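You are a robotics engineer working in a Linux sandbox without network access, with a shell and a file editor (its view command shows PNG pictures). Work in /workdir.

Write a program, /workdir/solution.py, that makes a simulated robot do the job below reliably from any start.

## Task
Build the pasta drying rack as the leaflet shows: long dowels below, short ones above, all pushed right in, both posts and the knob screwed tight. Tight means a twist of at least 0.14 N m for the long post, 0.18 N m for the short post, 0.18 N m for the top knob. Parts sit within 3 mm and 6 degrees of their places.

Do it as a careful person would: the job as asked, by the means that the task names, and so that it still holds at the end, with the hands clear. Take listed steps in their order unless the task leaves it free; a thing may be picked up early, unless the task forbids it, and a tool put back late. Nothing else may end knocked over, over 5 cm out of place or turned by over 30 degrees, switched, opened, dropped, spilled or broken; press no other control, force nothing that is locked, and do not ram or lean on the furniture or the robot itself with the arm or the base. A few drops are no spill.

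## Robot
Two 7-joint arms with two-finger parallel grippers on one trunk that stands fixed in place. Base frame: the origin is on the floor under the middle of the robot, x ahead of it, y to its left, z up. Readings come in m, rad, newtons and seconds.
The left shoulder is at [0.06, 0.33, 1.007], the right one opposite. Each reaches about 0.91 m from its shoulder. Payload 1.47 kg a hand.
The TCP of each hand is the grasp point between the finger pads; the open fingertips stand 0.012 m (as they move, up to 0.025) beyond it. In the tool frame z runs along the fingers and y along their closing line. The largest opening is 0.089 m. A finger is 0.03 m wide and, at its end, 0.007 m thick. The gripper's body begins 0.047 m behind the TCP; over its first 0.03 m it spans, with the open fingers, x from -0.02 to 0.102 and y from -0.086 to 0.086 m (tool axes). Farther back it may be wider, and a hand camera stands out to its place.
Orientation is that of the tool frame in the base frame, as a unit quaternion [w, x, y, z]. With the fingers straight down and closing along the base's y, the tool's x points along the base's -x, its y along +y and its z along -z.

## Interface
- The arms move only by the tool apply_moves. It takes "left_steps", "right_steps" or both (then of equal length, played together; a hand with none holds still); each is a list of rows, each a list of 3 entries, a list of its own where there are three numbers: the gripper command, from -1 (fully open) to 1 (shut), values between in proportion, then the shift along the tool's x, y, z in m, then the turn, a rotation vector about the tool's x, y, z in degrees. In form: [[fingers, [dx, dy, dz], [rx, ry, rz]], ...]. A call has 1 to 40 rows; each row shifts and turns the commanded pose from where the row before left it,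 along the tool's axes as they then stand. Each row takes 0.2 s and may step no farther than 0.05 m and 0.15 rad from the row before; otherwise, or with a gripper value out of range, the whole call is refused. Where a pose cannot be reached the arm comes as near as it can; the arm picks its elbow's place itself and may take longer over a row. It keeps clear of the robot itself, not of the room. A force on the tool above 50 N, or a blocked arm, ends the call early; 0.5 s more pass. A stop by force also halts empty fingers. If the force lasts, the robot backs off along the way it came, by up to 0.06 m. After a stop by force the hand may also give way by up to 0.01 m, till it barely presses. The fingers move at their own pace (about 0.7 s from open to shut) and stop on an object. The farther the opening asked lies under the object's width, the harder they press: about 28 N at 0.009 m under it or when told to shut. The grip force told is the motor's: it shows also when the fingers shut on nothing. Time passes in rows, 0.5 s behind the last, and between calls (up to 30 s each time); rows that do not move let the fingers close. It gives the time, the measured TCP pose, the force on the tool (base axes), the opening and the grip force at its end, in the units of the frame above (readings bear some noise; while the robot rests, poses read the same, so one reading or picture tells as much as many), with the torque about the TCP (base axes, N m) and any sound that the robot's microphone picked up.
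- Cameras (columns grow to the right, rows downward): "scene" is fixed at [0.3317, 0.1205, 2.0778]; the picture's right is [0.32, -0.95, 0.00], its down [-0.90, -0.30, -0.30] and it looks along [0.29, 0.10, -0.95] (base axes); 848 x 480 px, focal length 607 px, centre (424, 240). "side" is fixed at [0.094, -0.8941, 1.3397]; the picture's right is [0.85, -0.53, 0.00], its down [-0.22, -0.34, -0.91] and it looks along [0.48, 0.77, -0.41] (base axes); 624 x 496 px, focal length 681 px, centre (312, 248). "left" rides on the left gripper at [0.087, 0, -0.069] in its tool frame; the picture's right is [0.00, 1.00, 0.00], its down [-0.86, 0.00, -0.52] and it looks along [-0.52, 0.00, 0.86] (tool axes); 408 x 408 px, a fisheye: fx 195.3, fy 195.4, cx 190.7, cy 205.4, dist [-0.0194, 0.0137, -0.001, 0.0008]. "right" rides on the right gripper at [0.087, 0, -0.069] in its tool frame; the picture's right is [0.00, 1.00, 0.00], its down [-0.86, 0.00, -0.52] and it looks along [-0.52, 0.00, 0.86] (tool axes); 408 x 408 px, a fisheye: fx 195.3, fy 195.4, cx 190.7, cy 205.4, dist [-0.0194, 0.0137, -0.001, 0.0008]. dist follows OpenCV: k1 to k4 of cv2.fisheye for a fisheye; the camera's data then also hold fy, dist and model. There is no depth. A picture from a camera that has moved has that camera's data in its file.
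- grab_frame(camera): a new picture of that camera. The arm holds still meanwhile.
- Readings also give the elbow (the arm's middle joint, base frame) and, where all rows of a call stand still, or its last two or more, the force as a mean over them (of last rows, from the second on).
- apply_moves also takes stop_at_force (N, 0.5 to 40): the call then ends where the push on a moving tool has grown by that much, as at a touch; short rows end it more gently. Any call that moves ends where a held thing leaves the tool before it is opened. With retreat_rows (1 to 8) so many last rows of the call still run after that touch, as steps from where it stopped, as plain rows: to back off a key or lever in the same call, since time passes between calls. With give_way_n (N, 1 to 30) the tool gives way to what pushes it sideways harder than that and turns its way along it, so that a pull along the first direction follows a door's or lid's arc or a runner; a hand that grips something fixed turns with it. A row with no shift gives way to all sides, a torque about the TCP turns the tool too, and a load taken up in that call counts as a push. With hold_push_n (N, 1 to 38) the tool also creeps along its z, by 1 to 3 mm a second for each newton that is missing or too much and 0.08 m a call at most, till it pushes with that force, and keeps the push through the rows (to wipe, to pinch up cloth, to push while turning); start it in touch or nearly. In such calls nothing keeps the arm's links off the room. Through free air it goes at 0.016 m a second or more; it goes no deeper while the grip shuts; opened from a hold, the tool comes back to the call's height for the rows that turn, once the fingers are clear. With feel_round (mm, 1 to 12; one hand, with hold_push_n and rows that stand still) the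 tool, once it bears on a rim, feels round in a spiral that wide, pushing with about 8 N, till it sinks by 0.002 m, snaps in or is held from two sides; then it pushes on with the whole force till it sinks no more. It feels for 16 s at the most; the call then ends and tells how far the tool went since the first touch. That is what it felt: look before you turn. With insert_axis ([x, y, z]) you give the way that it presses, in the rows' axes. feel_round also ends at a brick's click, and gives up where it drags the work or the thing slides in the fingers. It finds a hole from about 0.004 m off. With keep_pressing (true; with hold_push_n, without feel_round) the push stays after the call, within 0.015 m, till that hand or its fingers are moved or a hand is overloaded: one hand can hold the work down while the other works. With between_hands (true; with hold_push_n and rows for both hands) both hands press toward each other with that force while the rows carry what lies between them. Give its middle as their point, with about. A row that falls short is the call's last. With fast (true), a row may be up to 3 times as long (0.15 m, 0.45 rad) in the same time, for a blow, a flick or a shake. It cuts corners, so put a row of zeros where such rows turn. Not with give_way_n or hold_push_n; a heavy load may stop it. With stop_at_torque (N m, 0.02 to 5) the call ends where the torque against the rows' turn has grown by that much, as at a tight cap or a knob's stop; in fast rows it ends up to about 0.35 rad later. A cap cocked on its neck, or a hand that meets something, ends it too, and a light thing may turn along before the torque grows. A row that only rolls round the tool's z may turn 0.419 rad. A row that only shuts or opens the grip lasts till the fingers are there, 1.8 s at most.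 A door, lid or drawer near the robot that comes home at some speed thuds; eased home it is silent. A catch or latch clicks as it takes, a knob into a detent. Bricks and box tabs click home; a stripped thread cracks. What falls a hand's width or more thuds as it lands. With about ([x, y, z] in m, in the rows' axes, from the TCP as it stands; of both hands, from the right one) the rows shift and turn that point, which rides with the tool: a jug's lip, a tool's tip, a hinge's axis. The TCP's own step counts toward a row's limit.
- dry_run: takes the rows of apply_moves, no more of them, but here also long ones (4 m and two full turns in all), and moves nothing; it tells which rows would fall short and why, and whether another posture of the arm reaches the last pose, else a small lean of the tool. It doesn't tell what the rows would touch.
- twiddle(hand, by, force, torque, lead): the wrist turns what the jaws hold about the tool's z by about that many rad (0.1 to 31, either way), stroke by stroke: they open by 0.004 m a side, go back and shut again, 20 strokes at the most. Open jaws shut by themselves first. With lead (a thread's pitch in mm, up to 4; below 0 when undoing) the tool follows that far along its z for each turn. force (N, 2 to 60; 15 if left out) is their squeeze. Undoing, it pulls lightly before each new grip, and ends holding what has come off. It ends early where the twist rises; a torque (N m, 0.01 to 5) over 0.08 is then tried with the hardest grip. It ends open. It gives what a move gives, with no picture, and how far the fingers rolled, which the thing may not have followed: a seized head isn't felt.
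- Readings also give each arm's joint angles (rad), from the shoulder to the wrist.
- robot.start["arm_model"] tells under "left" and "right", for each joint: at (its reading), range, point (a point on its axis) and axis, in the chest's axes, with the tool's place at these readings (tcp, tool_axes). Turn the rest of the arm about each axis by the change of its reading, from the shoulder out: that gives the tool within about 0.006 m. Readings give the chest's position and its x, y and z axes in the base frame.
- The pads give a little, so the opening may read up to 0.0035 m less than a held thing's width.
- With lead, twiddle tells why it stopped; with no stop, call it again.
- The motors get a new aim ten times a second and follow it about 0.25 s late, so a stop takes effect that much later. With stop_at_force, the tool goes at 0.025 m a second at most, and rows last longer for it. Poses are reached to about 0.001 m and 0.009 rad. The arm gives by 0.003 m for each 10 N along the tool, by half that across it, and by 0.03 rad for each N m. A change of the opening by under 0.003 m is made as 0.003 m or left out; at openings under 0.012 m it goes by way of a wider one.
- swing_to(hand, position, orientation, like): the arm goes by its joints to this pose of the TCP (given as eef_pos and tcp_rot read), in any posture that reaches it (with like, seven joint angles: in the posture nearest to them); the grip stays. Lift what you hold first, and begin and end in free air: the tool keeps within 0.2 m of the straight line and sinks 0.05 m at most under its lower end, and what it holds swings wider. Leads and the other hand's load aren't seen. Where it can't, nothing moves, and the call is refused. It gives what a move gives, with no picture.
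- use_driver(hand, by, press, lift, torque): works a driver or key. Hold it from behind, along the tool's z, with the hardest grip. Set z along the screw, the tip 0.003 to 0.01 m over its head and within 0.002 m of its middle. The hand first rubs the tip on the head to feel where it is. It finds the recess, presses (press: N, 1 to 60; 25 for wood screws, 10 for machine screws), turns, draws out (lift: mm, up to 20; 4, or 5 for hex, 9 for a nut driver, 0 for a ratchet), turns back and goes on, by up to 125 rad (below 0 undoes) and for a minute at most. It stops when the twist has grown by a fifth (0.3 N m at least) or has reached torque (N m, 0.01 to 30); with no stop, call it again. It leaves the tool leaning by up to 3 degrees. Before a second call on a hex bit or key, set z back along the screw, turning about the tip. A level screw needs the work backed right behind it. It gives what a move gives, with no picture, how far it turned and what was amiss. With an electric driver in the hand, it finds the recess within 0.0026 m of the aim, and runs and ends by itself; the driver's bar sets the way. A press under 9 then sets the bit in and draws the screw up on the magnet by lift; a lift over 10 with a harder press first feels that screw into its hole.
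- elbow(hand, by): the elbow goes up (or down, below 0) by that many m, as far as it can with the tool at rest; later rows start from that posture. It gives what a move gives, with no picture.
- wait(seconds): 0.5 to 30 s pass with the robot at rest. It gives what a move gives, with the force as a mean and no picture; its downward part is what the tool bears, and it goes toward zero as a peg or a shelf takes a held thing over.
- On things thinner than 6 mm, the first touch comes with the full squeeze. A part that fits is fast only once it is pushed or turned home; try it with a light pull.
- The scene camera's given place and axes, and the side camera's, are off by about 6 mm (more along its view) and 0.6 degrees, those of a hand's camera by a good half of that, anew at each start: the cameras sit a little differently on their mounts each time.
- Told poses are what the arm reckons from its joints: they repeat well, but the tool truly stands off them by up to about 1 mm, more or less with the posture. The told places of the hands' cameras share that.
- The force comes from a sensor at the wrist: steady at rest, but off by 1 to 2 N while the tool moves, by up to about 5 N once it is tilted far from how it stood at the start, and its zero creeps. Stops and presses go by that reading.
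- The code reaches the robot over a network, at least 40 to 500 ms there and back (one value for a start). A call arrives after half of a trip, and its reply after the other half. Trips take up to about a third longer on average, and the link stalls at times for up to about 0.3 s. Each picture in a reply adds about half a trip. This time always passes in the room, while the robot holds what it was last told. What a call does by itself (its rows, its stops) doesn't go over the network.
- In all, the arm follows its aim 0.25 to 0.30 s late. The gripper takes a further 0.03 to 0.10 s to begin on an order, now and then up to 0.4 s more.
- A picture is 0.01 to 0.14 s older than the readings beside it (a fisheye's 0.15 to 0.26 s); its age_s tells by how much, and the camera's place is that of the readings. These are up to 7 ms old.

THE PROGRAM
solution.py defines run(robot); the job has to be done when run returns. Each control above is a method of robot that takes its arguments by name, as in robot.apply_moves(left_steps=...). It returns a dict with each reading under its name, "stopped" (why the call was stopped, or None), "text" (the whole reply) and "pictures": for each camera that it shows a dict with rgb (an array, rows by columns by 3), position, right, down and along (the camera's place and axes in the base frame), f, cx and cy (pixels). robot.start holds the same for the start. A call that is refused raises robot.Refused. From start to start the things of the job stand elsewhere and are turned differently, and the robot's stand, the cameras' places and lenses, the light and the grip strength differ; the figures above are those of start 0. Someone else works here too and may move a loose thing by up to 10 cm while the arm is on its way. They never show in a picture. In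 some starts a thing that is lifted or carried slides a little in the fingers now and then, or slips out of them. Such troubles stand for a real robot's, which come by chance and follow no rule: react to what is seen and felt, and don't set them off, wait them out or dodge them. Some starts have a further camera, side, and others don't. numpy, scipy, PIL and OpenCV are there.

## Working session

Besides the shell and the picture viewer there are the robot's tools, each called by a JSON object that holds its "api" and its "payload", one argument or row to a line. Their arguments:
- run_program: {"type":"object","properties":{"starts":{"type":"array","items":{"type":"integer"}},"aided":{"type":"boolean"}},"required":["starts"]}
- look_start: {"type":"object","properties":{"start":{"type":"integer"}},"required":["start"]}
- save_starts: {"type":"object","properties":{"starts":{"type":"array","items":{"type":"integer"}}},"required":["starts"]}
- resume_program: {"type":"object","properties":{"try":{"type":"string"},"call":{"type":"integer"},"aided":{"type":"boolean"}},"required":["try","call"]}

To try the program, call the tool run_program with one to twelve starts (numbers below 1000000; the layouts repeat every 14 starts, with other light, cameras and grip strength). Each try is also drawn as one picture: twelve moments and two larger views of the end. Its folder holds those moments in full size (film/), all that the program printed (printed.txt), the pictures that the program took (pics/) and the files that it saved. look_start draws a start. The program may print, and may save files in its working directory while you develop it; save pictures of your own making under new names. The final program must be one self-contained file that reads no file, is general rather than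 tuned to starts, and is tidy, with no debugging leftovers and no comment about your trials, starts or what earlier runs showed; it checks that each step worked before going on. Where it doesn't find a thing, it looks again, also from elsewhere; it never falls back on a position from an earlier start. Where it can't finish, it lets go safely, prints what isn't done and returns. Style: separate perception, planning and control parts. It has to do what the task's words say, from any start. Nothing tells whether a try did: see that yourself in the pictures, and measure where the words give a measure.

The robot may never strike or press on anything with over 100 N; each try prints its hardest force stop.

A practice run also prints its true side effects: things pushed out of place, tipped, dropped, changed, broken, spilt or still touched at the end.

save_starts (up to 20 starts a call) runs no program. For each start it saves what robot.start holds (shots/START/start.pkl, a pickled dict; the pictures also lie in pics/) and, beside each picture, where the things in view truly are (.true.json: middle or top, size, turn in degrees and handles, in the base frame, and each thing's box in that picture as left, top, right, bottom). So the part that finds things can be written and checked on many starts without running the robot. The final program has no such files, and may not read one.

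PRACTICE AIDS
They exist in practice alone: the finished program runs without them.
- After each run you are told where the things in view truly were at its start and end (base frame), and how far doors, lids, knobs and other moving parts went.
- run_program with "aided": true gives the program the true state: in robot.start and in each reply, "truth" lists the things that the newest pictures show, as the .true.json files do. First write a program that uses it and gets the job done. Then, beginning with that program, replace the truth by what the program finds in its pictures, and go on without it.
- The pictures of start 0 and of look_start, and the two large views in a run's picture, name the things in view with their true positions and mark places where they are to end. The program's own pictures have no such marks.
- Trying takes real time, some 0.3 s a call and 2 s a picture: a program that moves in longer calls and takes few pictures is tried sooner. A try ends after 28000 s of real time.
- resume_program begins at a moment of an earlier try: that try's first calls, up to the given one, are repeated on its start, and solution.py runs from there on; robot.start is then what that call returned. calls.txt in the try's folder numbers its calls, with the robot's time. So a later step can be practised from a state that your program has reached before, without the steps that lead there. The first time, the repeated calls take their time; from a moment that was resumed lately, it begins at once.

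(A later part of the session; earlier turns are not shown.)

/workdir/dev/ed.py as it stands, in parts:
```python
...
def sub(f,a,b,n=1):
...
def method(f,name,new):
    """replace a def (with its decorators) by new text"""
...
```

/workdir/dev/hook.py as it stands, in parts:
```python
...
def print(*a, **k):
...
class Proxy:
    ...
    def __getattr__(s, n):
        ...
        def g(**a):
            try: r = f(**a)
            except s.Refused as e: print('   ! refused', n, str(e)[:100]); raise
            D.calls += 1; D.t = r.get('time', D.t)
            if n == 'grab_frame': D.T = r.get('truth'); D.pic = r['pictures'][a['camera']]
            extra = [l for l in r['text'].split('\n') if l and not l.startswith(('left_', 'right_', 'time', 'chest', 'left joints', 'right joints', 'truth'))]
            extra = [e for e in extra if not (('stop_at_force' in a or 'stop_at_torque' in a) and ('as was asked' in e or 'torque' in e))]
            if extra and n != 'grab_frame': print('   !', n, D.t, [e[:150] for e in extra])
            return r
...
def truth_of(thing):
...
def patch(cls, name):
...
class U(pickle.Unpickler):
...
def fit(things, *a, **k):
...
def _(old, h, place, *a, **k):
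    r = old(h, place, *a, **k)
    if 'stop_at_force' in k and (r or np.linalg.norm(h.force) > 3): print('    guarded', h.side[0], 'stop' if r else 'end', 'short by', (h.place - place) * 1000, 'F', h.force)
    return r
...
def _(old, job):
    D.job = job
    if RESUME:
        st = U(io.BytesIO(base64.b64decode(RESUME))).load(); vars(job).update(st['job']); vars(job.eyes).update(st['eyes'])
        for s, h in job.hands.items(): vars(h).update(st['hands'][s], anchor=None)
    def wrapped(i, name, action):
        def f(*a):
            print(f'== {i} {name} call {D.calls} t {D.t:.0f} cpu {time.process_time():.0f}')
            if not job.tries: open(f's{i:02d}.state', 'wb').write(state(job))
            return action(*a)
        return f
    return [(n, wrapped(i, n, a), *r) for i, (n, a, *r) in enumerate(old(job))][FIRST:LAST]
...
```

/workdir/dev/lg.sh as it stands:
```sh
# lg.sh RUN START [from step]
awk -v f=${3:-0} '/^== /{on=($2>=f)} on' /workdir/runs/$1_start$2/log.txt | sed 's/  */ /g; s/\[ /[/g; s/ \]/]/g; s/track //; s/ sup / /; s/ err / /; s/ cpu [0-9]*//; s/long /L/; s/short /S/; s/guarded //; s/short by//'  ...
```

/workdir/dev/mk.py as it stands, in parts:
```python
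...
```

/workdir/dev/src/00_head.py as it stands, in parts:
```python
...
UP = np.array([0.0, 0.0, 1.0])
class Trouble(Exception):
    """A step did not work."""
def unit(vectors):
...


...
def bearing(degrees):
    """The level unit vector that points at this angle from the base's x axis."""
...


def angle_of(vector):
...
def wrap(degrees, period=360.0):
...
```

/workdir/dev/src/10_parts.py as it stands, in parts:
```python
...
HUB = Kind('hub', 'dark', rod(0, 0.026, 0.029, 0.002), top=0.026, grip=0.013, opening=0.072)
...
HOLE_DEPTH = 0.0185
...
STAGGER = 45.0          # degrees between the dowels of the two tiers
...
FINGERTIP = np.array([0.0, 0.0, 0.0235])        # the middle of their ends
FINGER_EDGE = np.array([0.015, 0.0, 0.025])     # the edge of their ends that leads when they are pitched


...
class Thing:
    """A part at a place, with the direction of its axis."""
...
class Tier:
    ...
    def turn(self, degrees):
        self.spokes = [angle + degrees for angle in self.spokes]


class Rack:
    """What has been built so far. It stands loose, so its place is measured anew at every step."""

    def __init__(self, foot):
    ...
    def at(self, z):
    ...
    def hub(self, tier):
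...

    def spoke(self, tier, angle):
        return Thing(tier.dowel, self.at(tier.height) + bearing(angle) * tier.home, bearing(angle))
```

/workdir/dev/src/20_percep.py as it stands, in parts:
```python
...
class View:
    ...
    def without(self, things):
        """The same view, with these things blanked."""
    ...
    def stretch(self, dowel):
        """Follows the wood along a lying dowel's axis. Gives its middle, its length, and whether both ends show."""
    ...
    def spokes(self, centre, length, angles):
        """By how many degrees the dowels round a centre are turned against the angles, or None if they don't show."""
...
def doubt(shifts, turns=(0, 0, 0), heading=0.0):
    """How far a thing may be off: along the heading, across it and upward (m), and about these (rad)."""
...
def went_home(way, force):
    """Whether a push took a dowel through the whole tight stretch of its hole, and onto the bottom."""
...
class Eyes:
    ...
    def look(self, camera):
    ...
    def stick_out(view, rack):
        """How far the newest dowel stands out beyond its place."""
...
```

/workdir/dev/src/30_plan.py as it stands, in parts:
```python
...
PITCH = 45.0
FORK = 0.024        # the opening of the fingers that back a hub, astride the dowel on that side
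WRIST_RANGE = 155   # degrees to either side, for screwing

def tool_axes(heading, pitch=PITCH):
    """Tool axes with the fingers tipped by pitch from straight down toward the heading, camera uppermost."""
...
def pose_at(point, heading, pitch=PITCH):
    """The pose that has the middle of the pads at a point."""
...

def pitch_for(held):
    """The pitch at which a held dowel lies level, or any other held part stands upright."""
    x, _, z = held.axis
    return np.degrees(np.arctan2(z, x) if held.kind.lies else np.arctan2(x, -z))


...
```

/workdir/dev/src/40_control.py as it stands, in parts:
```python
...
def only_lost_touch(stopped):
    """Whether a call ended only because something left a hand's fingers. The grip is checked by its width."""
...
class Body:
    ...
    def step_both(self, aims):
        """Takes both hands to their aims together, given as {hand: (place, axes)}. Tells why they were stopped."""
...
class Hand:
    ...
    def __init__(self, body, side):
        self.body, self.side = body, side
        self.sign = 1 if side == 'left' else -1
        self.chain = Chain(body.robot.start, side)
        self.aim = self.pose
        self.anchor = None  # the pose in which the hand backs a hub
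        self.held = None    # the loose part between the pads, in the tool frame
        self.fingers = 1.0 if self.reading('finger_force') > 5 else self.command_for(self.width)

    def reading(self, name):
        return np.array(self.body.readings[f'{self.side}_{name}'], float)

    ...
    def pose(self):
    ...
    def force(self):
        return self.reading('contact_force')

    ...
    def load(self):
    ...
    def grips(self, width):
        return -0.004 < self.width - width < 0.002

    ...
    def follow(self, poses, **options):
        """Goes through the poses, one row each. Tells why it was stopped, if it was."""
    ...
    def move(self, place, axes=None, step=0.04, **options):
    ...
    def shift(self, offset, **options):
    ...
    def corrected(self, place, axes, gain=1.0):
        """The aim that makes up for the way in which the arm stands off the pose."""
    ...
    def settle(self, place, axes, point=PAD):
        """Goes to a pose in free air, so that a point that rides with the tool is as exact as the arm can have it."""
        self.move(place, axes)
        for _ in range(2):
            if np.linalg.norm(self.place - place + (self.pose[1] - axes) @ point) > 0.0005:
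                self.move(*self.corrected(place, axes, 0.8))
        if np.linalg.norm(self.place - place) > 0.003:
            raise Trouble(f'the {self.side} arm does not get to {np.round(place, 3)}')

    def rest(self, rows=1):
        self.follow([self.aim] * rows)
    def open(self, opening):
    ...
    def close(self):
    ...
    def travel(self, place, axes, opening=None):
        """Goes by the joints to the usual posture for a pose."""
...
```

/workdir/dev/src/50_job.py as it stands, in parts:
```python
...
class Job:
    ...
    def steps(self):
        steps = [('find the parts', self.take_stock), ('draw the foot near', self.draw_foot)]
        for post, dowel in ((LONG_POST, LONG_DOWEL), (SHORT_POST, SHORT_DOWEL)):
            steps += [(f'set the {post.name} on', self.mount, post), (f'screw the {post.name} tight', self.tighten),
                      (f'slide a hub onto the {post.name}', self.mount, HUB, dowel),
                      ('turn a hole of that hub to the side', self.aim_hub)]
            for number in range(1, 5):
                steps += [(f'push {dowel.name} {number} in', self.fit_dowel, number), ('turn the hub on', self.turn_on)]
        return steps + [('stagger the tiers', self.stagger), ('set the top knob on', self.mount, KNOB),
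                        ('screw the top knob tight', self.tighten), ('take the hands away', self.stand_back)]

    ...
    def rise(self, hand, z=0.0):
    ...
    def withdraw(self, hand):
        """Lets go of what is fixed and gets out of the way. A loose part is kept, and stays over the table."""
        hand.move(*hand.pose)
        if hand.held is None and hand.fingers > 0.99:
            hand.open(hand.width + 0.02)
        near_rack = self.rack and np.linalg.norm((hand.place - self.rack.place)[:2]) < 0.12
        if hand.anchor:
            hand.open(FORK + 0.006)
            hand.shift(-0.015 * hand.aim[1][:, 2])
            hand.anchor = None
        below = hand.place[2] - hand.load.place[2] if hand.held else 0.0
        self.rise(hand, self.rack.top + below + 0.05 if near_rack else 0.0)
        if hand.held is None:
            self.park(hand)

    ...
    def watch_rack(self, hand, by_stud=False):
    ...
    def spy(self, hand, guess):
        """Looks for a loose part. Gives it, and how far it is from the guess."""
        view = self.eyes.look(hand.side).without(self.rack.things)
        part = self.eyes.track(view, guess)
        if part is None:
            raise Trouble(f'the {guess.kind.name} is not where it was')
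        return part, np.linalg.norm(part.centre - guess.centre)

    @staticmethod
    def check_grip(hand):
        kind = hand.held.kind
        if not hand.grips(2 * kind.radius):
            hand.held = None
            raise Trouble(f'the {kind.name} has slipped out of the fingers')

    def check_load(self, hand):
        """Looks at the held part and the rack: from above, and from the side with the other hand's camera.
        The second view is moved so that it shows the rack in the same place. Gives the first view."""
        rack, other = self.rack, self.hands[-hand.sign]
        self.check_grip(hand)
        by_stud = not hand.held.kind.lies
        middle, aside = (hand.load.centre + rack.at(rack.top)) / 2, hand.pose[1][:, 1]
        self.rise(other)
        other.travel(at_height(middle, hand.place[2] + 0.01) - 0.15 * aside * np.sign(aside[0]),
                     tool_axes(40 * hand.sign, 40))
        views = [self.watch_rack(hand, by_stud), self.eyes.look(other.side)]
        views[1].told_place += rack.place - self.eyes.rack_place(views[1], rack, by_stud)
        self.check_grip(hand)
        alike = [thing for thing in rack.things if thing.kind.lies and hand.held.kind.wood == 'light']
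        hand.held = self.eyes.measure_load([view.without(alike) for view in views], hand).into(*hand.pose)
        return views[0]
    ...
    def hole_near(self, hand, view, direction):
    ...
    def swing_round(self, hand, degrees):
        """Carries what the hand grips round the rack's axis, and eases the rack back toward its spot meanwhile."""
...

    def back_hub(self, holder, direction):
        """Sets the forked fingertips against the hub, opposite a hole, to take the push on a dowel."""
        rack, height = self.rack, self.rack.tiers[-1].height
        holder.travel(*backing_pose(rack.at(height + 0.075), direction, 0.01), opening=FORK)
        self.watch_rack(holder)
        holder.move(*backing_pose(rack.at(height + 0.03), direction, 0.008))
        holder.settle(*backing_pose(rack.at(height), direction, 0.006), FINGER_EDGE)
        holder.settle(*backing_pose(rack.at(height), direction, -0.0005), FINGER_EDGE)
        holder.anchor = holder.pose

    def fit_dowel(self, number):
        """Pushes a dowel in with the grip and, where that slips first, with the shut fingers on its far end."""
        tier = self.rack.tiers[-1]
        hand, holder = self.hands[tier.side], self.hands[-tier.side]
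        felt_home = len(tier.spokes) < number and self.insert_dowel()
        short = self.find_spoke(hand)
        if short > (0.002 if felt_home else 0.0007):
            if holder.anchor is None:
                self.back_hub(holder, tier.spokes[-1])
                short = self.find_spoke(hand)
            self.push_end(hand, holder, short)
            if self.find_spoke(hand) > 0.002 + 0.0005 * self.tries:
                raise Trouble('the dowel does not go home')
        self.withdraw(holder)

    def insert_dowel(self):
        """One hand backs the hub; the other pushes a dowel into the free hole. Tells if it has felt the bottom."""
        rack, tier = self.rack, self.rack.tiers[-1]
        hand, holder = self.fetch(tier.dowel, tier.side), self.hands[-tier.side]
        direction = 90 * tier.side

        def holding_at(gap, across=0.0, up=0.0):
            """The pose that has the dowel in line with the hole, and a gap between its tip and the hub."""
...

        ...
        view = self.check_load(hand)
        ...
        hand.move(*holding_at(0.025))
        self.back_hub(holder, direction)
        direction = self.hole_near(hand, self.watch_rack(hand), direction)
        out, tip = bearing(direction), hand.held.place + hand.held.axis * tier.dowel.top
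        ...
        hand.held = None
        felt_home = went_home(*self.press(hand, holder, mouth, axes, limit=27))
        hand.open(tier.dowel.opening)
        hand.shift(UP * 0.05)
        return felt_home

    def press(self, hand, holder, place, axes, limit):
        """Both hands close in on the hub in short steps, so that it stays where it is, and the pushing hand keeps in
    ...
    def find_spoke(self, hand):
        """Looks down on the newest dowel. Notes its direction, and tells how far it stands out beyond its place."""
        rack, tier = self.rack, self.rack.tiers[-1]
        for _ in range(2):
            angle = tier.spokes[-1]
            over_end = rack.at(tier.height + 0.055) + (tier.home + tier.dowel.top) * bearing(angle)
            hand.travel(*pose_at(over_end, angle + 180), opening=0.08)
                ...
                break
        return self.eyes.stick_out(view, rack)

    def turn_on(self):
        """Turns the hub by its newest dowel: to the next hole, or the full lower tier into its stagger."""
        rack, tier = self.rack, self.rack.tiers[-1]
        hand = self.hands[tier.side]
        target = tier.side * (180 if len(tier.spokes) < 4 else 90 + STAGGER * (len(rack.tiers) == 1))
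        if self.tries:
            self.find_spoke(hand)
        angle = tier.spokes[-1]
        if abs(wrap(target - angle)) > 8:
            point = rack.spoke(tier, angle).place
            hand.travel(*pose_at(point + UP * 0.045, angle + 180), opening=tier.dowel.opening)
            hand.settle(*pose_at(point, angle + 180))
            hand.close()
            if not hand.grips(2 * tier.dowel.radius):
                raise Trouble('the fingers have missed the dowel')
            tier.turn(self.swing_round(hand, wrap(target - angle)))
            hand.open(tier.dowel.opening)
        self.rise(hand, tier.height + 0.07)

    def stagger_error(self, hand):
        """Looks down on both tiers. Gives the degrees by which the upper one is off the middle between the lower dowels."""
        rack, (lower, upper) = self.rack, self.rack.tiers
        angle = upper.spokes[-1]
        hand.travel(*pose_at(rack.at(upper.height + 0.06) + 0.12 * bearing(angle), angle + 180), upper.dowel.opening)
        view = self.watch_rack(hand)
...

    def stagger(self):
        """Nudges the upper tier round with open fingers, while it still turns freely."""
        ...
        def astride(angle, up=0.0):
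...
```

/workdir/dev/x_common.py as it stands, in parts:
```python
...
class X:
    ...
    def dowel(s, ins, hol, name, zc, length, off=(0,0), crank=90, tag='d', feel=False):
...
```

```bash
cd /workdir; for s in 33 41 18; do echo "#### $s"; grep -E "^== .*push|press|OUT|Could|!|guarded" runs/041_start$s/log.txt | awk '/^== /{on=($2>=6 && $2<=13)} on' | sed 's/  */ /g; s/ call.*//; s/stopped in row//; s/; the commanded.*//; s/guarded//; s/short by//' | cut -c1-170 | awk '/^==/{printf "\n%s |", $0; next} {printf "%s;", $0}' | cut -c1-700; done
```

```text
#### 33

== 6 push long dowel 1 in |  l stop  [-0.8 6.2 0.7] F [-2.1 0.7 -1. ]; ! apply_moves 428.0 [' 1 (right hand): the held thing left the tool; press 0.6/6 0.8/10 1.1/15 0.9/17 2.6/22 1.8/24 2.6/26 2.9/28; OUT 8.8 true 10.5 tilt 95 yaw 6;  l stop  [-2.2 12.6 -0.3] F [-2.1 1.5 -0.9]; ! apply_moves 454.8 [' 1 (right hand): the held thing left the tool; press 0.4/6 0.8/10 1.1/15 0.7/19 1.0/23 1.1/28 1.1/33 1.4/35 1.5/38; OUT 7.2 true 8.5 tilt 98 yaw 3;Could not push long dowel 1 in: the dowel does not go home.;
== 6 push long dowel 1 in | OUT 6.9 true 8.5 tilt 98 yaw 3; OUT 7.6 true 8.5 tilt 98 yaw 3;  l stop  [-1.9 13.4 -0.8] F [-2.3 -0.5 -0.5]; ! apply_moves 514.0 ['stops so far: 1', ' 1 (right hand): the arm was blocked; ! apply_moves 515.0 ['stops so far: 1', ' 1 (right hand): the held thing left the tool; ! apply_moves 516.0 ['stops so far: 1']; press 0.5/4 1.2/9 1.4/13 1.6/19 2.8/22 2.1/27 2.6/32 1.9/35 0.5/1; ! apply_moves 516.9 ['stops so far: 1']; ! apply_moves 518.1 ['stops so far: 1']; ! swing_to 519.6 ['stops so far: 1']; ! apply_moves 521.3 ['stops so far: 1']; ! wait 522.6 ['stops so far: 1']; OUT 7.4 true 8.5 tilt 97 yaw 6;Could not push long dowel 1 in: the dowel does not go home.; 
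== 6 push long dowel 1 in | ! swing_to 538.4 ['stops so far: 1']; ! swing_to 540.3 ['stops so far: 1']; ! wait 541.5 ['stops so far: 1']; OUT 39.9 true 8.5 tilt 97 yaw 5; ! swing_to 544.2 ['stops so far: 1']; ! swing_to 545.8 ['stops so far: 1']; ! swing_to 547.6 ['stops so far: 1']; ! apply_moves 549.6 ['stops so far: 1']; ! wait 550.8 ['stops so far: 1']; ! apply_moves 552.3 ['stops so far: 1']; ! apply_moves 553.4 ['stops so far: 1']; ! apply_moves 554.4 ['stops so far: 1']; ! apply_moves 555.3 ['stops so far: 1']; ! apply_moves 556.3 ['stops so far: 1']; ! swing_to 557.5 ['stops so far: 1']; ! wait 558.7 ['stops so far: 1']; OUT 6.9 true 9.1 tilt 96 yaw 6; ! swing_to 560.6 ['stops so far
== 6 push long dowel 1 in | ! swing_to 603.4 ['stops so far: 2']; ! swing_to 605.3 ['stops so far: 2']; ! wait 606.5 ['stops so far: 2']; ! swing_to 608.3 ['stops so far: 2']; ! wait 609.5 ['stops so far: 2']; OUT 7.1 true 8.0 tilt 96 yaw 5;Could not push long dowel 1 in: [0.6 0.1 1. ] is out of reach of the right arm.; ! apply_moves 610.9 ['stops so far: 2']; ! swing_to 612.6 ['stops so far: 2']; ! swing_to 614.5 ['stops so far: 2']; ! apply_moves 616.2 ['stops so far: 2'];
#### 41

== 6 push long dowel 1 in |  l end  [ 0.3 -0.4 -0.6] F [-2.2 4.7 0. ];  l end  [0.3 4.8 0.9] F [-2.9 6.2 -0.1]; ! apply_moves 442.0 [' 1 (right hand): the held thing left the tool; press 0.6/11 0.9/15 1.0/20 2.8/23 5.2/23 7.2/23 9.0/23 11.1/25 12.9/27 17.4/27; OUT 0.7 true 0.6 tilt 94 yaw -1;  l stop  [-0.7 13.2 -0.2] F [-1.4 2.8 -1.6]; press 0.9/6 1.7/10 0.7/14 1.0/19 1.0/24 1.1/28 1.3/33 1.3/36 1.6/38; OUT 2.1 true 0.6 tilt 93 yaw 0;Could not push long dowel 1 in: the dowel does not go home.; ! apply_moves 481.9 [' 1 (right hand): the held thing left the tool;
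== 6 push long dowel 1 in | OUT 0.5 true 0.3 tilt 93 yaw -1;
== 8 push long dowel 2 in |  l end  [0.4 0.3 0.5] F [-2.2 4.3 0.3];  l end  [0.6 5. 1. ] F [-1.7 5.9 0.4]; ! apply_moves 583.8 [' 1 (right hand): the held thing left the tool; press 0.1/10 0.5/16 0.8/19 8.3/18 12.5/20 12.7/26; OUT 0.3 true 0.0 tilt 92 yaw 0;
== 10 push long dowel 3 in |  l end  [-0.6 0.2 -0.2] F [-2.5 4.4 0.8];  l end  [0.4 5.1 0.6] F [-1.3 5.9 0.3]; press 0.5/10 0.7/14 1.0/19 3.9/21 6.1/22 9.2/22 11.2/24 12.8/25 12.6/27; OUT 0.2 true 0.0 tilt 91 yaw 2;
== 12 push long dowel 4 in |  l end  [ 0.2 -0. -0.7] F [-2.4 4.8 0.6];  l end  [0.4 4.4 0.6] F [-0.9 5.8 -0.2]; press 0.6/10 0.7/15 1.0/20 1.2/24 1.3/26 1.6/28; OUT 10.1 true 10.1 tilt 96 yaw 1;  l stop  [ 0.9 14.9 -0.2] F [-1. 3.7 -1.3]; ! apply_moves 809.0 [' 1 (right hand): the held thing left the tool; press 0.3/9 1.0/14 1.1/18 1.3/22 1.3/27 1.3/32 1.4/34 1.9/37; OUT 8.9 true 10.1 tilt 95 yaw -5;Could not push long dowel 4 in: the dowel does not go home.;
== 12 push long dowel 4 in | OUT 8.4 true 10.1 tilt 95 yaw -5; OUT 8.9 true 10.1 tilt 95 yaw -5;  l stop  [ 1.3 15.4 -0.4] F [-1.3 4.2 -0.9]; press 0.8/8 1.6/14 1.9/18 1.8/23 5.3/27 3.4/32 3.5/37 3.5/39; ! apply_moves 869.4 [' 1 (right hand): the held thing left the tool; OUT 7.7 true 8.0 tilt 95 yaw 6;Could not push long dowel 4 in: the dowel does not go home.;
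== 12 push long dowel 4 in | OUT 7.4 true 8.0 tilt 95 yaw 5; OUT 8.2 true 8.0 tilt 95 yaw 5;  l stop  [ 0.7 15. -0.3] F [-1.3 4.2 -1. ]; press 1.4/8 1.9/14 2.1/19 2.5/24 2.0/29 2.0/33 1.8/38 2.2/40 2.2/42; ! swing_to 932.0 ['stopped (right hand): the held thing left the tool; OUT 8.1 true 8.0 tilt 95 yaw 5;Could not push long dowel 4 in: the dowel does not go home.;
== 12 push long dowel 4 in | OUT 7.4 true 8.0 tilt 95 yaw 6; OUT 7.6 true 8.0 tilt 95 yaw 6;  l stop  [ 0.8 15.4 0. ] F [-1.2 4.1 -1.6]; ! apply_moves 995.1 [' 1 (right hand): the held thing left the tool; ! apply_moves 995.9 [' 1 (right hand): the held thing left the tool; press 1.2/9 1.5/13 1.8/19 2.1/23 2.6/28 1.7/32 1.6/37 2.0/38 2.1/40 2.4/42; OUT 7.3 true 7.0 tilt 94 yaw 3;Could not push long dowel 4 in: the dowel does not go home.;
#### 18

== 6 push long dowel 1 in |  l end  [0.3 5.2 0.5] F [-0.4 6.3 0.8]; ! apply_moves 344.6 [' 1 (right hand): the held thing left the tool; press 0.3/10 4.1/11 11.3/11 11.9/16 11.6/22; OUT 0.0 true 0.0 tilt 90 yaw 0;
== 8 push long dowel 2 in |  l stop  [0.8 6.7 0.3] F [0.1 1.8 1.1]; ! apply_moves 426.7 [' 1 (right hand): the held thing left the tool; press 0.9/5 1.0/10 5.4/11 12.2/11 12.3/17 12.4/23; OUT 0.5 true 0.3 tilt 92 yaw 0;
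== 10 push long dowel 3 in |  l end  [0.2 5.8 0.9] F [0.6 6.6 1.6]; press 0.8/11 3.2/13 8.8/14 12.7/16 12.9/22 13.0/25; OUT -0.4 true -0.8 tilt 90 yaw -1;
== 12 push long dowel 4 in |  l end  [0.6 5. 1.1] F [0.1 5.8 1.4]; ! apply_moves 592.2 [' 1 (right hand): the held thing left the tool; press 0.5/10 0.7/15 0.8/20 4.4/22 5.4/24 5.7/26 5.8/28; OUT 6.2 true 7.1 tilt 93 yaw 3;  l stop  [ 1. 14.3 -0.3] F [0.5 2.3 1.2]; ! apply_moves 612.9 [' 1 (right hand): the held thing left the tool; press 1.2/7 1.6/13 1.9/18 1.0/23 1.5/28 1.9/32 2.0/35 2.1/36 2.3/39; OUT 5.0 true 5.1 tilt 93 yaw 4;Could not push long dowel 4 in: the dowel does not go home.;
== 12 push long dowel 4 in | OUT 4.7 true 5.1 tilt 93 yaw 4; OUT 4.8 true 6.0 tilt 93 yaw 4;  l stop  [-0. 14.4 0.3] F [0. 1.4 1.1]; ! apply_moves 666.0 [' 1 (right hand): the held thing left the tool; press 0.3/5 0.7/10 1.0/15 0.4/20 0.6/26 0.5/31 1.4/36 1.5/38; OUT 4.7 true 5.0 tilt 93 yaw 4;Could not push long dowel 4 in: the dowel does not go home.;
== 12 push long dowel 4 in | OUT 4.2 true 5.0 tilt 93 yaw 4; OUT 5.1 true 6.1 tilt 93 yaw 4;  l stop  [-0.3 13.6 -0.2] F [0.4 1.8 1.3]; press 0.6/6 1.3/11 0.6/14 0.8/20 1.0/24 1.1/29 1.6/35 1.6/37 1.6/38 2.1/40 2.2/42; ! apply_moves 722.5 [' 2 (right hand): the held thing left the tool; OUT 3.7 true 4.2 tilt 93 yaw 3;Could not push long dowel 4 in: the dowel does not go home.;
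== 12 push long dowel 4 in | OUT 3.1 true 4.2 tilt 93 yaw 3; OUT 4.2 true 4.2 tilt 93 yaw 4;  l stop  [-0.7 13.3 -0.7] F [0.4 1.2 1.1]; ! apply_moves 771.6 [' 1 (right hand): the held thing left the tool; press 0.5/6 1.0/10 1.4/15 1.6/21 1.6/26 1.7/30 1.8/35 2.4/39 3.2/41 4.7/42; OUT -0.2 true 1.3 tilt 92 yaw 2;  r stop  [0.1 0.4 9.5] F [ 0.8 -0.6 1. ];  r stop  [ 0.3 -0.1 9.6] F [ 0.5 -0.5 0.3];
```

```bash
cd /workdir; cat > /tmp/t.py <<'E'
exec(open('/workdir/dev/t16.py').read())
for s in (33,41,18,70,52,3):
  n=0
  for f in sorted(glob.glob(f'/workdir/runs/041_start{s}/v*.pkl')):
    d=pickle.load(open(f,'rb'))
    if d['by'][1]!='find_spoke': continue
    job=U(io.BytesIO(d['job'])).load(); rack=job['job']['rack']; tier=rack.tiers[-1]; sp=rack.spoke(tier,tier.spokes[-1]); T=d['truth']
    D=min((t for t in T if 'dowel' in t['name']),key=lambda t:np.linalg.norm(t['centre']-sp.place)); HB=min((t for t in T if t['name']=='hub'),key=lambda t:np.linalg.norm(t['centre']-rack.at(tier.height)))
    F=[t for t in T if 'foot' in t['name']]
    off=np.array(D['centre'])-HB['centre']; short=(np.linalg.norm(off[:2])-tier.home)*1000
    if short>2.5 and n<4:
        n+=1; print(s,f[-8:-4],tier.dowel.name[:5],'short %.1f'%short,'tilt',D['tilt'],'dz %.0f'%(off[2]*1000),'yaw',wrap(D['yaw']-HB['yaw'],90),'dirdiff %.1f'%wrap(angle_of(off)-HB['yaw'],90),'hub tilt',HB['tilt'],'z %.3f'%HB['centre'][2],'foot tilt',F and F[0]['tilt'])
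E
python /tmp/t.py; for s in 3 70 52; do echo "#### $s"; grep -E "^== .*push|  press|OUT" runs/041_start$s/log.txt | sed 's/  */ /g; s/ call.*//; s/== [0-9]* push//; s/ dowel//; s/ in$//' | python -c "
import sys,re
out=''
for l in sys.stdin:
    l=l.strip()
    if l.startswith('press'):
        a=[x.split('/') for x in l.split()[1:]]; k=[a[i] for i in range(len(a)) if i==len(a)-1 or abs(float(a[i][0])-float(a[i-1][0] if i else 0))>1.2]
        out+=' P '+' '.join('%.0f/%s'%(float(x),y) for x,y in k)+';'
    elif l.startswith('OUT'): out+=' '+re.sub('OUT \S+ true |tilt |yaw ','',l)+';'
    else: out+='\n'+l+':'
print(out)"; done
```

```text
33 v037 long  short 10.5 tilt 95 dz -7 yaw 6.0 dirdiff 4.9 hub tilt 1 z 0.880 foot tilt 0
33 v038 long  short 8.5 tilt 98 dz -11 yaw 3.0 dirdiff 2.1 hub tilt 2 z 0.881 foot tilt 0
33 v039 long  short 8.5 tilt 98 dz -11 yaw 3.0 dirdiff 2.1 hub tilt 2 z 0.881 foot tilt 0
33 v041 long  short 8.5 tilt 98 dz -11 yaw 3.0 dirdiff 2.1 hub tilt 2 z 0.881 foot tilt 0
41 v060 long  short 10.1 tilt 96 dz -7 yaw 1.0 dirdiff 0.7 hub tilt 0 z 0.880 foot tilt 0
41 v061 long  short 10.1 tilt 95 dz -7 yaw -5.0 dirdiff -4.3 hub tilt 0 z 0.880 foot tilt 0
41 v062 long  short 10.1 tilt 95 dz -7 yaw -5.0 dirdiff -4.3 hub tilt 0 z 0.880 foot tilt 0
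41 v064 long  short 10.1 tilt 95 dz -7 yaw -5.0 dirdiff -4.3 hub tilt 0 z 0.880 foot tilt 0
18 v056 long  short 7.1 tilt 93 dz -3 yaw 3.0 dirdiff 2.6 hub tilt 0 z 0.880 foot tilt 0
18 v057 long  short 5.1 tilt 93 dz -4 yaw 4.0 dirdiff 2.5 hub tilt 0 z 0.880 foot tilt 0
18 v058 long  short 5.1 tilt 93 dz -4 yaw 4.0 dirdiff 2.5 hub tilt 0 z 0.880 foot tilt 0
18 v060 long  short 6.0 tilt 93 dz -4 yaw 4.0 dirdiff 3.2 hub tilt 0 z 0.880 foot tilt 0
70 v042 long  short 7.0 tilt 95 dz -6 yaw 2.0 dirdiff 1.6 hub tilt 1 z 0.880 foot tilt 0
70 v043 long  short 6.0 tilt 96 dz -8 yaw 4.0 dirdiff 3.2 hub tilt 2 z 0.881 foot tilt 0
70 v044 long  short 6.0 tilt 96 dz -8 yaw 4.0 dirdiff 3.2 hub tilt 2 z 0.881 foot tilt 0
70 v046 long  short 7.0 tilt 95 dz -7 yaw 4.0 dirdiff 2.6 hub tilt 2 z 0.881 foot tilt 0
52 v051 long  short 11.2 tilt 92 dz -2 yaw 1.0 dirdiff 0.5 hub tilt 0 z 0.880 foot tilt 0
52 v059 long  short 10.4 tilt 95 dz -7 yaw 2.0 dirdiff 1.2 hub tilt 0 z 0.880 foot tilt 0
52 v060 long  short 8.6 tilt 95 dz -6 yaw 2.0 dirdiff 1.5 hub tilt 0 z 0.880 foot tilt 0
52 v061 long  short 8.6 tilt 95 dz -6 yaw 2.0 dirdiff 1.5 hub tilt 0 z 0.880 foot tilt 0
3 v044 long  short 11.0 tilt 93 dz -5 yaw 0.0 dirdiff -0.8 hub tilt 2 z 0.881 foot tilt 0
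3 v052 long  short 9.3 tilt 93 dz -4 yaw -5.0 dirdiff -3.9 hub tilt 0 z 0.880 foot tilt 0
3 v090 short short 8.2 tilt 94 dz -4 yaw 1.0 dirdiff 0.8 hub tilt 0 z 0.968 foot tilt 0
3 v091 short short 6.3 tilt 94 dz -3 yaw -4.0 dirdiff -2.6 hub tilt 0 z 0.968 foot tilt 0
#### 3

long 1: P 4/20 9/20 12/23 12/27; -0.3 90 0;
long 2: P 1/27; 11.0 93 0; P 6/29 12/28 13/37; 0.1 93 -1;
long 3: P 3/24 6/27; 9.3 93 -5; P 1/6 4/29 6/35 12/33 14/37; 0.3 92 -2;
long 4: P 2/12 6/13 12/14 12/25; -0.3 92 2;
short 1: P 6/21 7/22 13/1 14/27; 0.1 91 0;
short 2: P 4/23 6/28; 8.2 94 1; P 4/29 1/4 2/26 3/38; 6.3 94 -4;
short 2: 6.4 94 -4; 6.4 94 -4; P 7/34 8/39; 0.4 92 -2;
short 3: P 6/28; 9.1 95 1; P 5/12 1/17 2/38; 8.1 94 -3;
short 3: 8.1 94 -3; 8.1 94 -2; P 4/36 10/33 10/39; 0.1 92 0;
short 4: P 3/23 6/24 5/2 6/5 7/28; 7.3 94 3; P 8/33 9/36; -0.6 92 1;
#### 70

long 1: P 4/12 10/12 12/17 13/22; 0.3 92 1;
long 2: P 4/27 6/28; 7.0 95 2; P 6/34 3/37; 6.0 96 4;
long 2: 6.0 96 4; 7.0 95 4; P 1/33 1/38; 6.0 95 4;
long 2: 6.0 95 4; 6.0 95 4; P 1/7 2/39 2/41; 5.0 95 4;
long 2: 6.0 95 4; 6.0 95 4; P 6/38 7/44; 0.1 94 2;
long 3: P 5/18 12/18 12/22; 0.1 90 2;
long 4: P 3/13 9/12 12/16 15/22 24/18; 0.1 90 1;
short 1: P 4/13 9/12 14/15 14/22; -1.0 90 0;
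short 2: P 10/20 15/24 20/22; 9.1 93 -6; P 5/21 7/30 6/32 5/37; 4.0 93 3;
short 2: 4.0 93 3; 4.0 93 3; P 5/37 6/39; 0.0 92 -2;
short 3: P 3/22 7/21 10/21 13/21 14/27; 0.0 90 0;
short 4: P 4/26 4/28; 10.0 92 3; P 5/31 6/37; 7.1 93 -4;
short 4: 7.1 93 -4; 7.1 93 -4; P 7/29 8/32 9/41; 0.0 92 -2;
#### 52

long 1: P 6/16 12/15 12/23; 0.1 93 0;
long 2: P 2/22 7/22 10/23 14/25 14/28; 0.0 92 -1;
long 3: P 2/28; 11.2 92 1; P 8/30 13/31 16/35 14/38; 0.1 91 -1;
long 4: P 2/28; 10.4 95 2; P 3/38; 8.6 95 2;
long 4: 8.6 95 2; 8.6 95 2; P 4/41; 6.9 91 -1;
long 4: 6.9 91 -1; 7.0 91 -2; P 1/4; 6.0 94 3;
long 4: 6.0 94 3; 6.2 94 3; P 7/36 6/4; -0.5 92 3;
short 1: P 6/24 8/28; 8.2 95 5; P 3/37; 7.2 94 4;
short 1: 7.2 94 4; 7.3 94 4; P 8/30 9/38; 0.4 92 2;
short 2: P 4/22 8/20 14/21 14/26; 1.1 89 2;
short 3: P 9/13 13/16 14/25; 0.1 91 2;
short 4: P 2/14 8/14 11/17 13/20 13/25; 0.0 90 1;<string>:9: SyntaxWarning: invalid escape sequence '\S'
<string>:9: SyntaxWarning: invalid escape sequence '\S'
<string>:9: SyntaxWarning: invalid escape sequence '\S'
```

```bash
cd /workdir; cat > /tmp/t.py <<'E'
exec(open('/workdir/dev/t16.py').read())
for run in ('041_start18','041_start70','036_start1'):
  last=None; print(run)
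  for f in sorted(glob.glob(f'/workdir/runs/{run}/v*.pkl')):
    d=pickle.load(open(f,'rb')); T=d['truth']
    HB=[t for t in T if t['name']=='hub' and abs(t['centre'][2]-0.88)<0.01]
    L=[t for t in T if t['name']=='long dowel' and HB and abs(t['centre'][2]-0.88)<0.015 and np.linalg.norm(np.array(t['centre'])-HB[0]['centre'])<0.1]
    cur=sorted((int(round(wrap(angle_of(np.array(t['centre'])-HB[0]['centre'])-HB[0]['yaw']+45)//90)),t['tilt']) for t in L)
    if cur and cur!=last: print('  ',f[-8:-4],d['by'][1][:10],'t %.0f'%d['state']['time'],' '.join('%d:%d'%c for c in cur),end=';'); last=cur
  print()
E
python /tmp/t.py
```

```text
041_start18
   v035 find_spoke t 350 -1:90;   v036 fetch t 380 -1:93;   v041 insert_dow t 417 -1:91;   v042 find_spoke t 433 -2:92 -1:92;   v043 fetch t 460 -2:93 -1:92;   v048 insert_dow t 497 -2:92 -1:92;   v049 find_spoke t 514 -2:91 -1:91 1:90;   v056 find_spoke t 598 -2:91 -1:91 0:93 1:90;   v069 find_spoke t 778 -2:91 -1:91 0:92 1:90;   v076 fetch t 922 -2:92 -1:91 0:92 1:91;
041_start70
   v035 find_spoke t 492 -1:92;   v036 fetch t 526 -1:93;   v042 find_spoke t 608 -2:95 -1:92;   v043 find_spoke t 641 -2:96 -1:92;   v044 find_spoke t 664 -2:96 -1:93;   v046 find_spoke t 683 -2:95 -1:93;   v055 find_spoke t 870 -2:94 -1:93;   v062 find_spoke t 993 -2:92 -1:91 1:90;   v063 fetch t 1032 -2:92 -1:92 1:90;   v069 find_spoke t 1112 -2:92 -1:92 0:90 1:90;   v070 fetch t 1151 -2:92 -1:92 0:89 1:90;   v078 check_load t 1326 -2:92 -1:92 0:89 1:92;   v083 aim_hub t 1386 -2:92 -1:92 0:90 1:92;   v098 find_spoke t 1626 -2:92 -1:92 0:91 1:92;   v102 find_spoke t 1706 -2:92 -1:92 0:92 1:92;
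036_start1
   v035 find_spoke t 382 -1:90;   v037 fetch t 427 -1:92;   v043 fetch t 494 -2:91 -1:92;   v048 start_dowe t 529 -2:90 -1:92;   v049 fetch t 563 -2:89 -1:90 1:90;   v055 fetch t 634 -2:89 -1:90 0:90 1:90;   v061 fetch t 752 -2:90 -1:90 0:90 1:90;   v075 find_spoke t 885 -2:90 -1:91 0:90 1:90;   v076 find_spoke t 920 -2:90 -1:90 0:90 1:90;   v082 find_spoke t 1016 -2:90 -1:91 0:90 1:90;   v085 find_spoke t 1049 -2:88 -1:91 0:92 1:90;   v086 fetch t 1071 -2:90 -1:91 0:90 1:91;   v092 fetch t 1132 -2:90 -1:91 0:91 1:91;
```

```bash
cd /workdir; cat > /tmp/e.py <<'E'
exec(open('/workdir/dev/ed.py').read())
sub('parts',"FINGER_EDGE = np.array([0.015, 0.0, 0.025])     # the edge of their ends that leads when they are pitched\n","")
method('plan','backing_pose','')
sub('plan',"FORK = 0.024        # the opening of the fingers that back a hub, astride the dowel on that side\n",
"HOLDER_ANGLE = 55   # degrees between a dowel's hole and the heading of the hand that holds the hub\n")
sub('plan',"def pitch_for(held):",'''def hub_pose(centre, heading):
    """The pose that holds a hub a little above its middle, so that the fingers pass between its dowels."""
    return pose_at(centre + 0.002 * bearing(heading) + 0.004 * UP, heading)


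def sways(direction, length):
    """Offsets for the far end of a dowel that jams: none at first, then further and further to all sides."""
    ways = (UP, -UP, bearing(direction + 90), bearing(direction - 90))
    return [0 * UP] + [length * np.radians(degrees) * way for degrees in (1.5, 3.0) for way in ways]


def pitch_for(held):''')
sub('control',"        self.anchor = None  # the pose in which the hand backs a hub\n",
"        self.anchor = None  # the pose in which the fingers last shut\n        self.tare = np.zeros(3)     # what the force sensor last read in free air\n")
sub('control',"        self.fingers = 1.0\n        self.rest()\n","        self.fingers = 1.0\n        self.rest()\n        self.anchor = self.pose\n")
sub('control',"        return self.reading('contact_force')","        return self.reading('contact_force') - self.tare")
sub('control',"        return -0.004 < self.width - width < 0.002","        return self.fingers > 0.99 and -0.004 < self.width - width < 0.002")
sub('control',"""does not get to {np.round(place, 3)}')
""","""does not get to {np.round(place, 3)}')
        self.tare = self.reading('contact_force')
""")
s=open(F['control']).read().rstrip('\n')+'''


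class Squeeze:
    """Two hands close in on each other in short steps. The holder stays at its anchor, though both arms give;
    the other hand keeps in line with a pose. Notes the way gone and the force after each step."""

    def __init__(self, hand, holder, place, axes, out):
        """out points from the holder to the other hand."""
        self.hand, self.holder, self.axes, self.out = hand, holder, axes, out
        self.begin = place + out * ((self.reached - place) @ out)
        self.way, self.force = [0.0], [0.0]

    @property
    def reached(self):
        """Where the hand would be if the holder were right at its anchor."""
        return self.hand.place + self.holder.anchor[0] - self.holder.place

    def step(self, push, offset=0.0):
        """One step toward a push in N. Tells whether another may follow."""
        hand, holder, (anchor, anchor_axes) = self.hand, self.holder, self.holder.anchor
        stride = np.clip(0.0006 * (push - self.force[-1]), -0.002, 0.004)
        stopped = hand.body.step_both({
            hand: hand.corrected(self.begin - self.out * (self.way[-1] + stride) + offset, self.axes),
            holder: holder.corrected(anchor + self.out * stride, anchor_axes)})
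        self.way.append((self.begin - self.reached) @ self.out)
        self.force.append(hand.force @ self.out)
        return len(self.way) < 45 and (not stopped or only_lost_touch(stopped))

    def till_stalled(self, push, offset):
        """Goes on till the whole push makes no more way. Tells whether it got that far."""
        while self.step(push, offset):
            if self.force[-1] > push - 3 and self.way[-1] - self.way[-2] < 0.0006:
                return True
        return False

    def ease_off(self):
        hand, holder, end = self.hand, self.holder, self.begin - self.out * self.way[-1]
        hand.body.step_both({hand: (end, self.axes), holder: holder.anchor})
        end = end + self.out * ((self.reached - end) @ self.out)
        hand.body.step_both({hand: hand.corrected(end, self.axes, 0.8), holder: holder.corrected(*holder.anchor, 0.8)})
'''
open(F['control'],'w').write(s)
sub('job','''        if hand.anchor:
            hand.open(FORK + 0.006)
            hand.shift(-0.015 * hand.aim[1][:, 2])
            hand.anchor = None
''','')
method('job','back_hub','')
method('job','press','')
method('job','aim_hub','''
    def grip_hub(self, hand, heading):
        rack, height = self.rack, self.rack.tiers[-1].height
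        hand.travel(*hub_pose(rack.at(height + 0.07), heading), opening=0.08)
        self.watch_rack(hand)
        hand.move(*hub_pose(rack.at(height + 0.03), heading))
        hand.settle(*hub_pose(rack.at(height), heading))
        hand.close()
        if not hand.grips(2 * HUB.radius):
            raise Trouble('the fingers have missed the hub')

    def aim_hub(self):
        """Turns the bare hub till a hole faces the hand that brings the dowels."""
        rack, tier = self.rack, self.rack.tiers[-1]
        hand, direction = self.hands[tier.side], 90 * tier.side
        for _ in range(3):
            hand.travel(*pose_at(rack.at(tier.height + 0.03) + 0.13 * bearing(direction), direction + 180))
            error = self.hole_near(hand, self.watch_rack(hand), direction) - direction
            self.rise(hand, tier.height + 0.09)
            if abs(error) < 12:
                return
            self.grip_hub(hand, -40 * tier.side + error / 2)
            self.swing_round(hand, -error)
            hand.open(0.08)
            hand.shift(UP * 0.075)
        raise Trouble('the hub does not turn')
''')
method('job','fit_dowel','''
    def fit_dowel(self, number):
        """Pushes a dowel in with the grip and, where that slips first, with the shut fingers on its far end."""
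        tier = self.rack.tiers[-1]
        hand, holder = self.hands[tier.side], self.hands[-tier.side]
        felt_home = False
        if len(tier.spokes) < number:
            felt_home = self.insert_dowel()
        else:
            self.find_spoke(hand)
            self.grip_hub(holder, tier.spokes[-1] - HOLDER_ANGLE * tier.side)
        hole, allowed = tier.spokes[-1], 0.002 if felt_home else 0.0007
        for _ in range(2):
            view, short = self.find_spoke(hand)
            if short < allowed:
                return
            self.push_end(hand, holder, hole, view)
            allowed = 0.002 + 0.0003 * self.tries
        if self.find_spoke(hand)[1] > allowed:
            raise Trouble('the dowel does not go home')
''')
sub('job','"""One hand backs the hub; the other','"""One hand holds the hub; the other')
sub('job',"        self.back_hub(holder, direction)\n","        self.grip_hub(holder, direction - HOLDER_ANGLE * tier.side)\n")
sub('job','''        felt_home = went_home(*self.press(hand, holder, mouth, axes, limit=27))
        hand.open(tier.dowel.opening)
        hand.shift(UP * 0.05)
        return felt_home
''','''        squeeze = Squeeze(hand, holder, mouth, axes, out)
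        way, force = squeeze.way, squeeze.force
        while squeeze.step(30) and force[-1] < 26.5 and way[-1] < HOLE_DEPTH and not went_home(way, force):
            pass
        squeeze.ease_off()
        hand.open(tier.dowel.opening)
        hand.shift(UP * 0.05)
        return went_home(way, force)
''')
method('job','push_end','''
    def push_end(self, hand, holder, direction, from_above):
        """Pushes on the dowel's far end. A dowel that sits loose hangs askew and would jam, so the fingers carry
        its end in line with the hole; a second view tells where that end is."""
        rack, tier = self.rack, self.rack.tiers[-1]
        out, axes = bearing(direction), tool_axes(direction + 180, 85)
        hand.shift(0.13 * bearing(direction + 90 * tier.side))
        dowel = self.eyes.newest_dowel([from_above, self.eyes.look(hand.side)], rack)
        end, short = dowel.place + dowel.axis * dowel.kind.top, rack.sticks_out(dowel)
        in_line = rack.at(tier.height) + out * (tier.home + tier.dowel.top + short)
        touch = end - axes @ FINGERTIP
        hand.travel(touch + 0.012 * out + UP * 0.06, axes, opening=0.0)
        hand.settle(touch + 0.012 * out, axes)
        if not hand.shift(-0.027 * out, step=0.004, stop_at_force=5) and hand.force @ out < 3:
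            raise Trouble('the fingers have missed the end of the dowel')
        squeeze = Squeeze(hand, holder, touch + in_line - end, axes, out)
        for offset in sways(direction, tier.dowel.length):
            if not squeeze.till_stalled(34 + 2 * self.tries, offset) or squeeze.way[-1] > short:
                break
        squeeze.ease_off()
        hand.shift(0.012 * out)
        hand.shift(UP * 0.055)
''')
sub('job','''        """Looks down on the newest dowel. Notes its direction, and tells how far it stands out beyond its place."""''',
'''        """Looks down on the newest dowel and notes its direction. Gives the view, and how far the dowel sticks out."""''')
sub('job',"        return self.eyes.stick_out(view, rack)\n","        return view, rack.sticks_out(self.eyes.newest_dowel([view], rack))\n")
sub('parts','''    def spoke(self, tier, angle):''','''    def sticks_out(self, dowel):
        """How far a dowel of the uppermost tier is from home."""
        return np.linalg.norm((dowel.place - self.place)[:2]) - self.tiers[-1].home

    def spoke(self, tier, angle):''')
method('percep','stick_out','''
    @staticmethod
    def newest_dowel(views, rack):
        """Measures how the newest dowel sits. The first view is from above; any other also shows how it hangs."""
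        tier = rack.tiers[-1]
        level, views = rack.spoke(tier, tier.spokes[-1]), [view.without([rack.hub(tier)]) for view in views]
        middle, length, _ = views[0].stretch(level)
        place = middle + level.axis * (length / 2 - tier.dowel.top - 0.002)
        free = 3 if len(views) > 1 else 1
        guesses = [Thing(tier.dowel, place - UP * sag * tier.dowel.top, unit(level.axis - UP * sag))
                   for sag in (np.arange(-0.03, 0.15, 0.03) if len(views) > 1 else [0])]
        for guess in guesses:
            fit([guess], views, [doubt((0.004, 0.003, 0.001 * free), (0, 0.01 * free, 0.03), tier.spokes[-1])], reach=4)
        return max(guesses, key=lambda guess: guess.support)
''')
method('job','turn_on','''
    def turn_on(self):
        """Turns the hub by its newest dowel: to the next hole, or the full lower tier into its stagger."""
        rack, tier = self.rack, self.rack.tiers[-1]
        hand, holder = self.hands[tier.side], self.hands[-tier.side]
        target = tier.side * (180 if len(tier.spokes) < 4 else 90 + STAGGER * (len(rack.tiers) == 1))
        if self.tries:
            self.find_spoke(hand)
        angle = tier.spokes[-1]
        point = rack.spoke(tier, angle).place
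        hand.travel(*pose_at(point + UP * 0.045, angle + 180), opening=tier.dowel.opening)
        hand.settle(*pose_at(point, angle + 180))
        hand.close()
        if not hand.grips(2 * tier.dowel.radius):
            raise Trouble('the fingers have missed the dowel')
        self.withdraw(holder)
        tier.turn(self.swing_round(hand, wrap(target - angle)))
        hand.open(tier.dowel.opening)
        self.rise(hand, tier.height + 0.07)
''')
sub('job','''        rack, (lower, upper) = self.rack, self.rack.tiers
        angle = upper.spokes[-1]
''','''        rack, (lower, upper) = self.rack, self.rack.tiers
        angle = upper.handiest()
''')
sub('job',"            angle = tier.spokes[-1]\n            hand.move(*astride(angle, 0.04))","            angle = tier.handiest()\n            hand.travel(*astride(angle, 0.06))")
sub('parts','''        self.spokes = [angle + degrees for angle in self.spokes]
''','''        self.spokes = [angle + degrees for angle in self.spokes]

    def handiest(self):
        """The direction of the dowel that its hand reaches best."""
        return min(self.spokes, key=lambda angle: abs(wrap(angle - 128 * self.side)))
''')
s=open(F['hook']).read()
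import re
s=re.sub(r"@patch\(Job, 'press'\)\n.*\n.*\n","""@patch(Squeeze, 'ease_off')
def _(old, s):
    print('    press', ' '.join('%.1f/%.0f' % (d * 1000, f) for d, f in zip(s.way[1:], s.force[1:]))); old(s); print('    eased', (s.holder.place - s.holder.anchor[0]) * 1000, s.holder.force, 'w %.1f' % (s.holder.width * 1000))
""",s)
s=re.sub(r"@patch\(Eyes, 'stick_out'\)\n.*\n.*\n.*\n","""@patch(Eyes, 'newest_dowel')
def _(old, views, rack):
    d = old(views, rack); tier = rack.tiers[-1]; p, t = truth_of(d); h, ht = truth_of(rack.hub(tier))
    print('    OUT %.1f' % (rack.sticks_out(d) * 1000) + (' sag %.1f' % -np.degrees(d.axis[2]) if len(views) > 1 else ''), *([] if p is None or h is None else ['true %.1f tilt %d yaw %.0f' % ((np.linalg.norm((p - h)[:2]) - tier.home) * 1000, t['tilt'], wrap(t['yaw'] - ht['yaw'], 90))])); return d
""",s)
s=s.replace(", anchor=None)",")").replace("if l and not l.startswith(('left_',","if l and not l.startswith(('stops so far', 'left_',")
open(F['hook'],'w').write(s)
E
python /tmp/e.py; python dev/mk.py dev 14; grep -n "stagger [-0-9]\|twist" runs/041_start{3,18,52}/log.txt | cut -c1-100; sed -n '/def tighten/,/def twist_home/p' dev/src/50_job.py | grep -n force
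```

```text
runs/041_start3/log.txt:31:    twist 0.37 [ 0.9  1.7 13.5] q7 1.23
runs/041_start3/log.txt:138:    twist 0.37 [ 3.1  2.  12.2] q7 0.90
runs/041_start3/log.txt:281:    stagger 0.0
runs/041_start3/log.txt:285:    stagger 3.5
runs/041_start3/log.txt:304:    twist 0.37 [ 2.8  2.6 12.7] q7 -0.93
runs/041_start18/log.txt:31:    twist 0.36 [-2.   0.9 13.8] q7 -0.80
runs/041_start18/log.txt:175:    twist 0.42 [ 0.2  1.1 14.5] q7 -0.67
runs/041_start18/log.txt:286:    stagger -9.7
runs/041_start18/log.txt:290:    stagger 3.5
runs/041_start18/log.txt:309:    twist 0.40 [-0.5  0.9 15.1] q7 1.95
runs/041_start52/log.txt:31:    twist 0.38 [-0.4  1.1 12.7] q7 1.10
runs/041_start52/log.txt:328:    twist 0.39 [ 0.1  0.9 13.5] q7 1.38
runs/041_start52/log.txt:787:    stagger 24.8
runs/041_start52/log.txt:800:    stagger 1.8
runs/041_start52/log.txt:920:    twist 0.42 [ 1.   1.7 14.1] q7 -0.93
21:            press += 0.0004 * (hand.force - 16 * UP)
```

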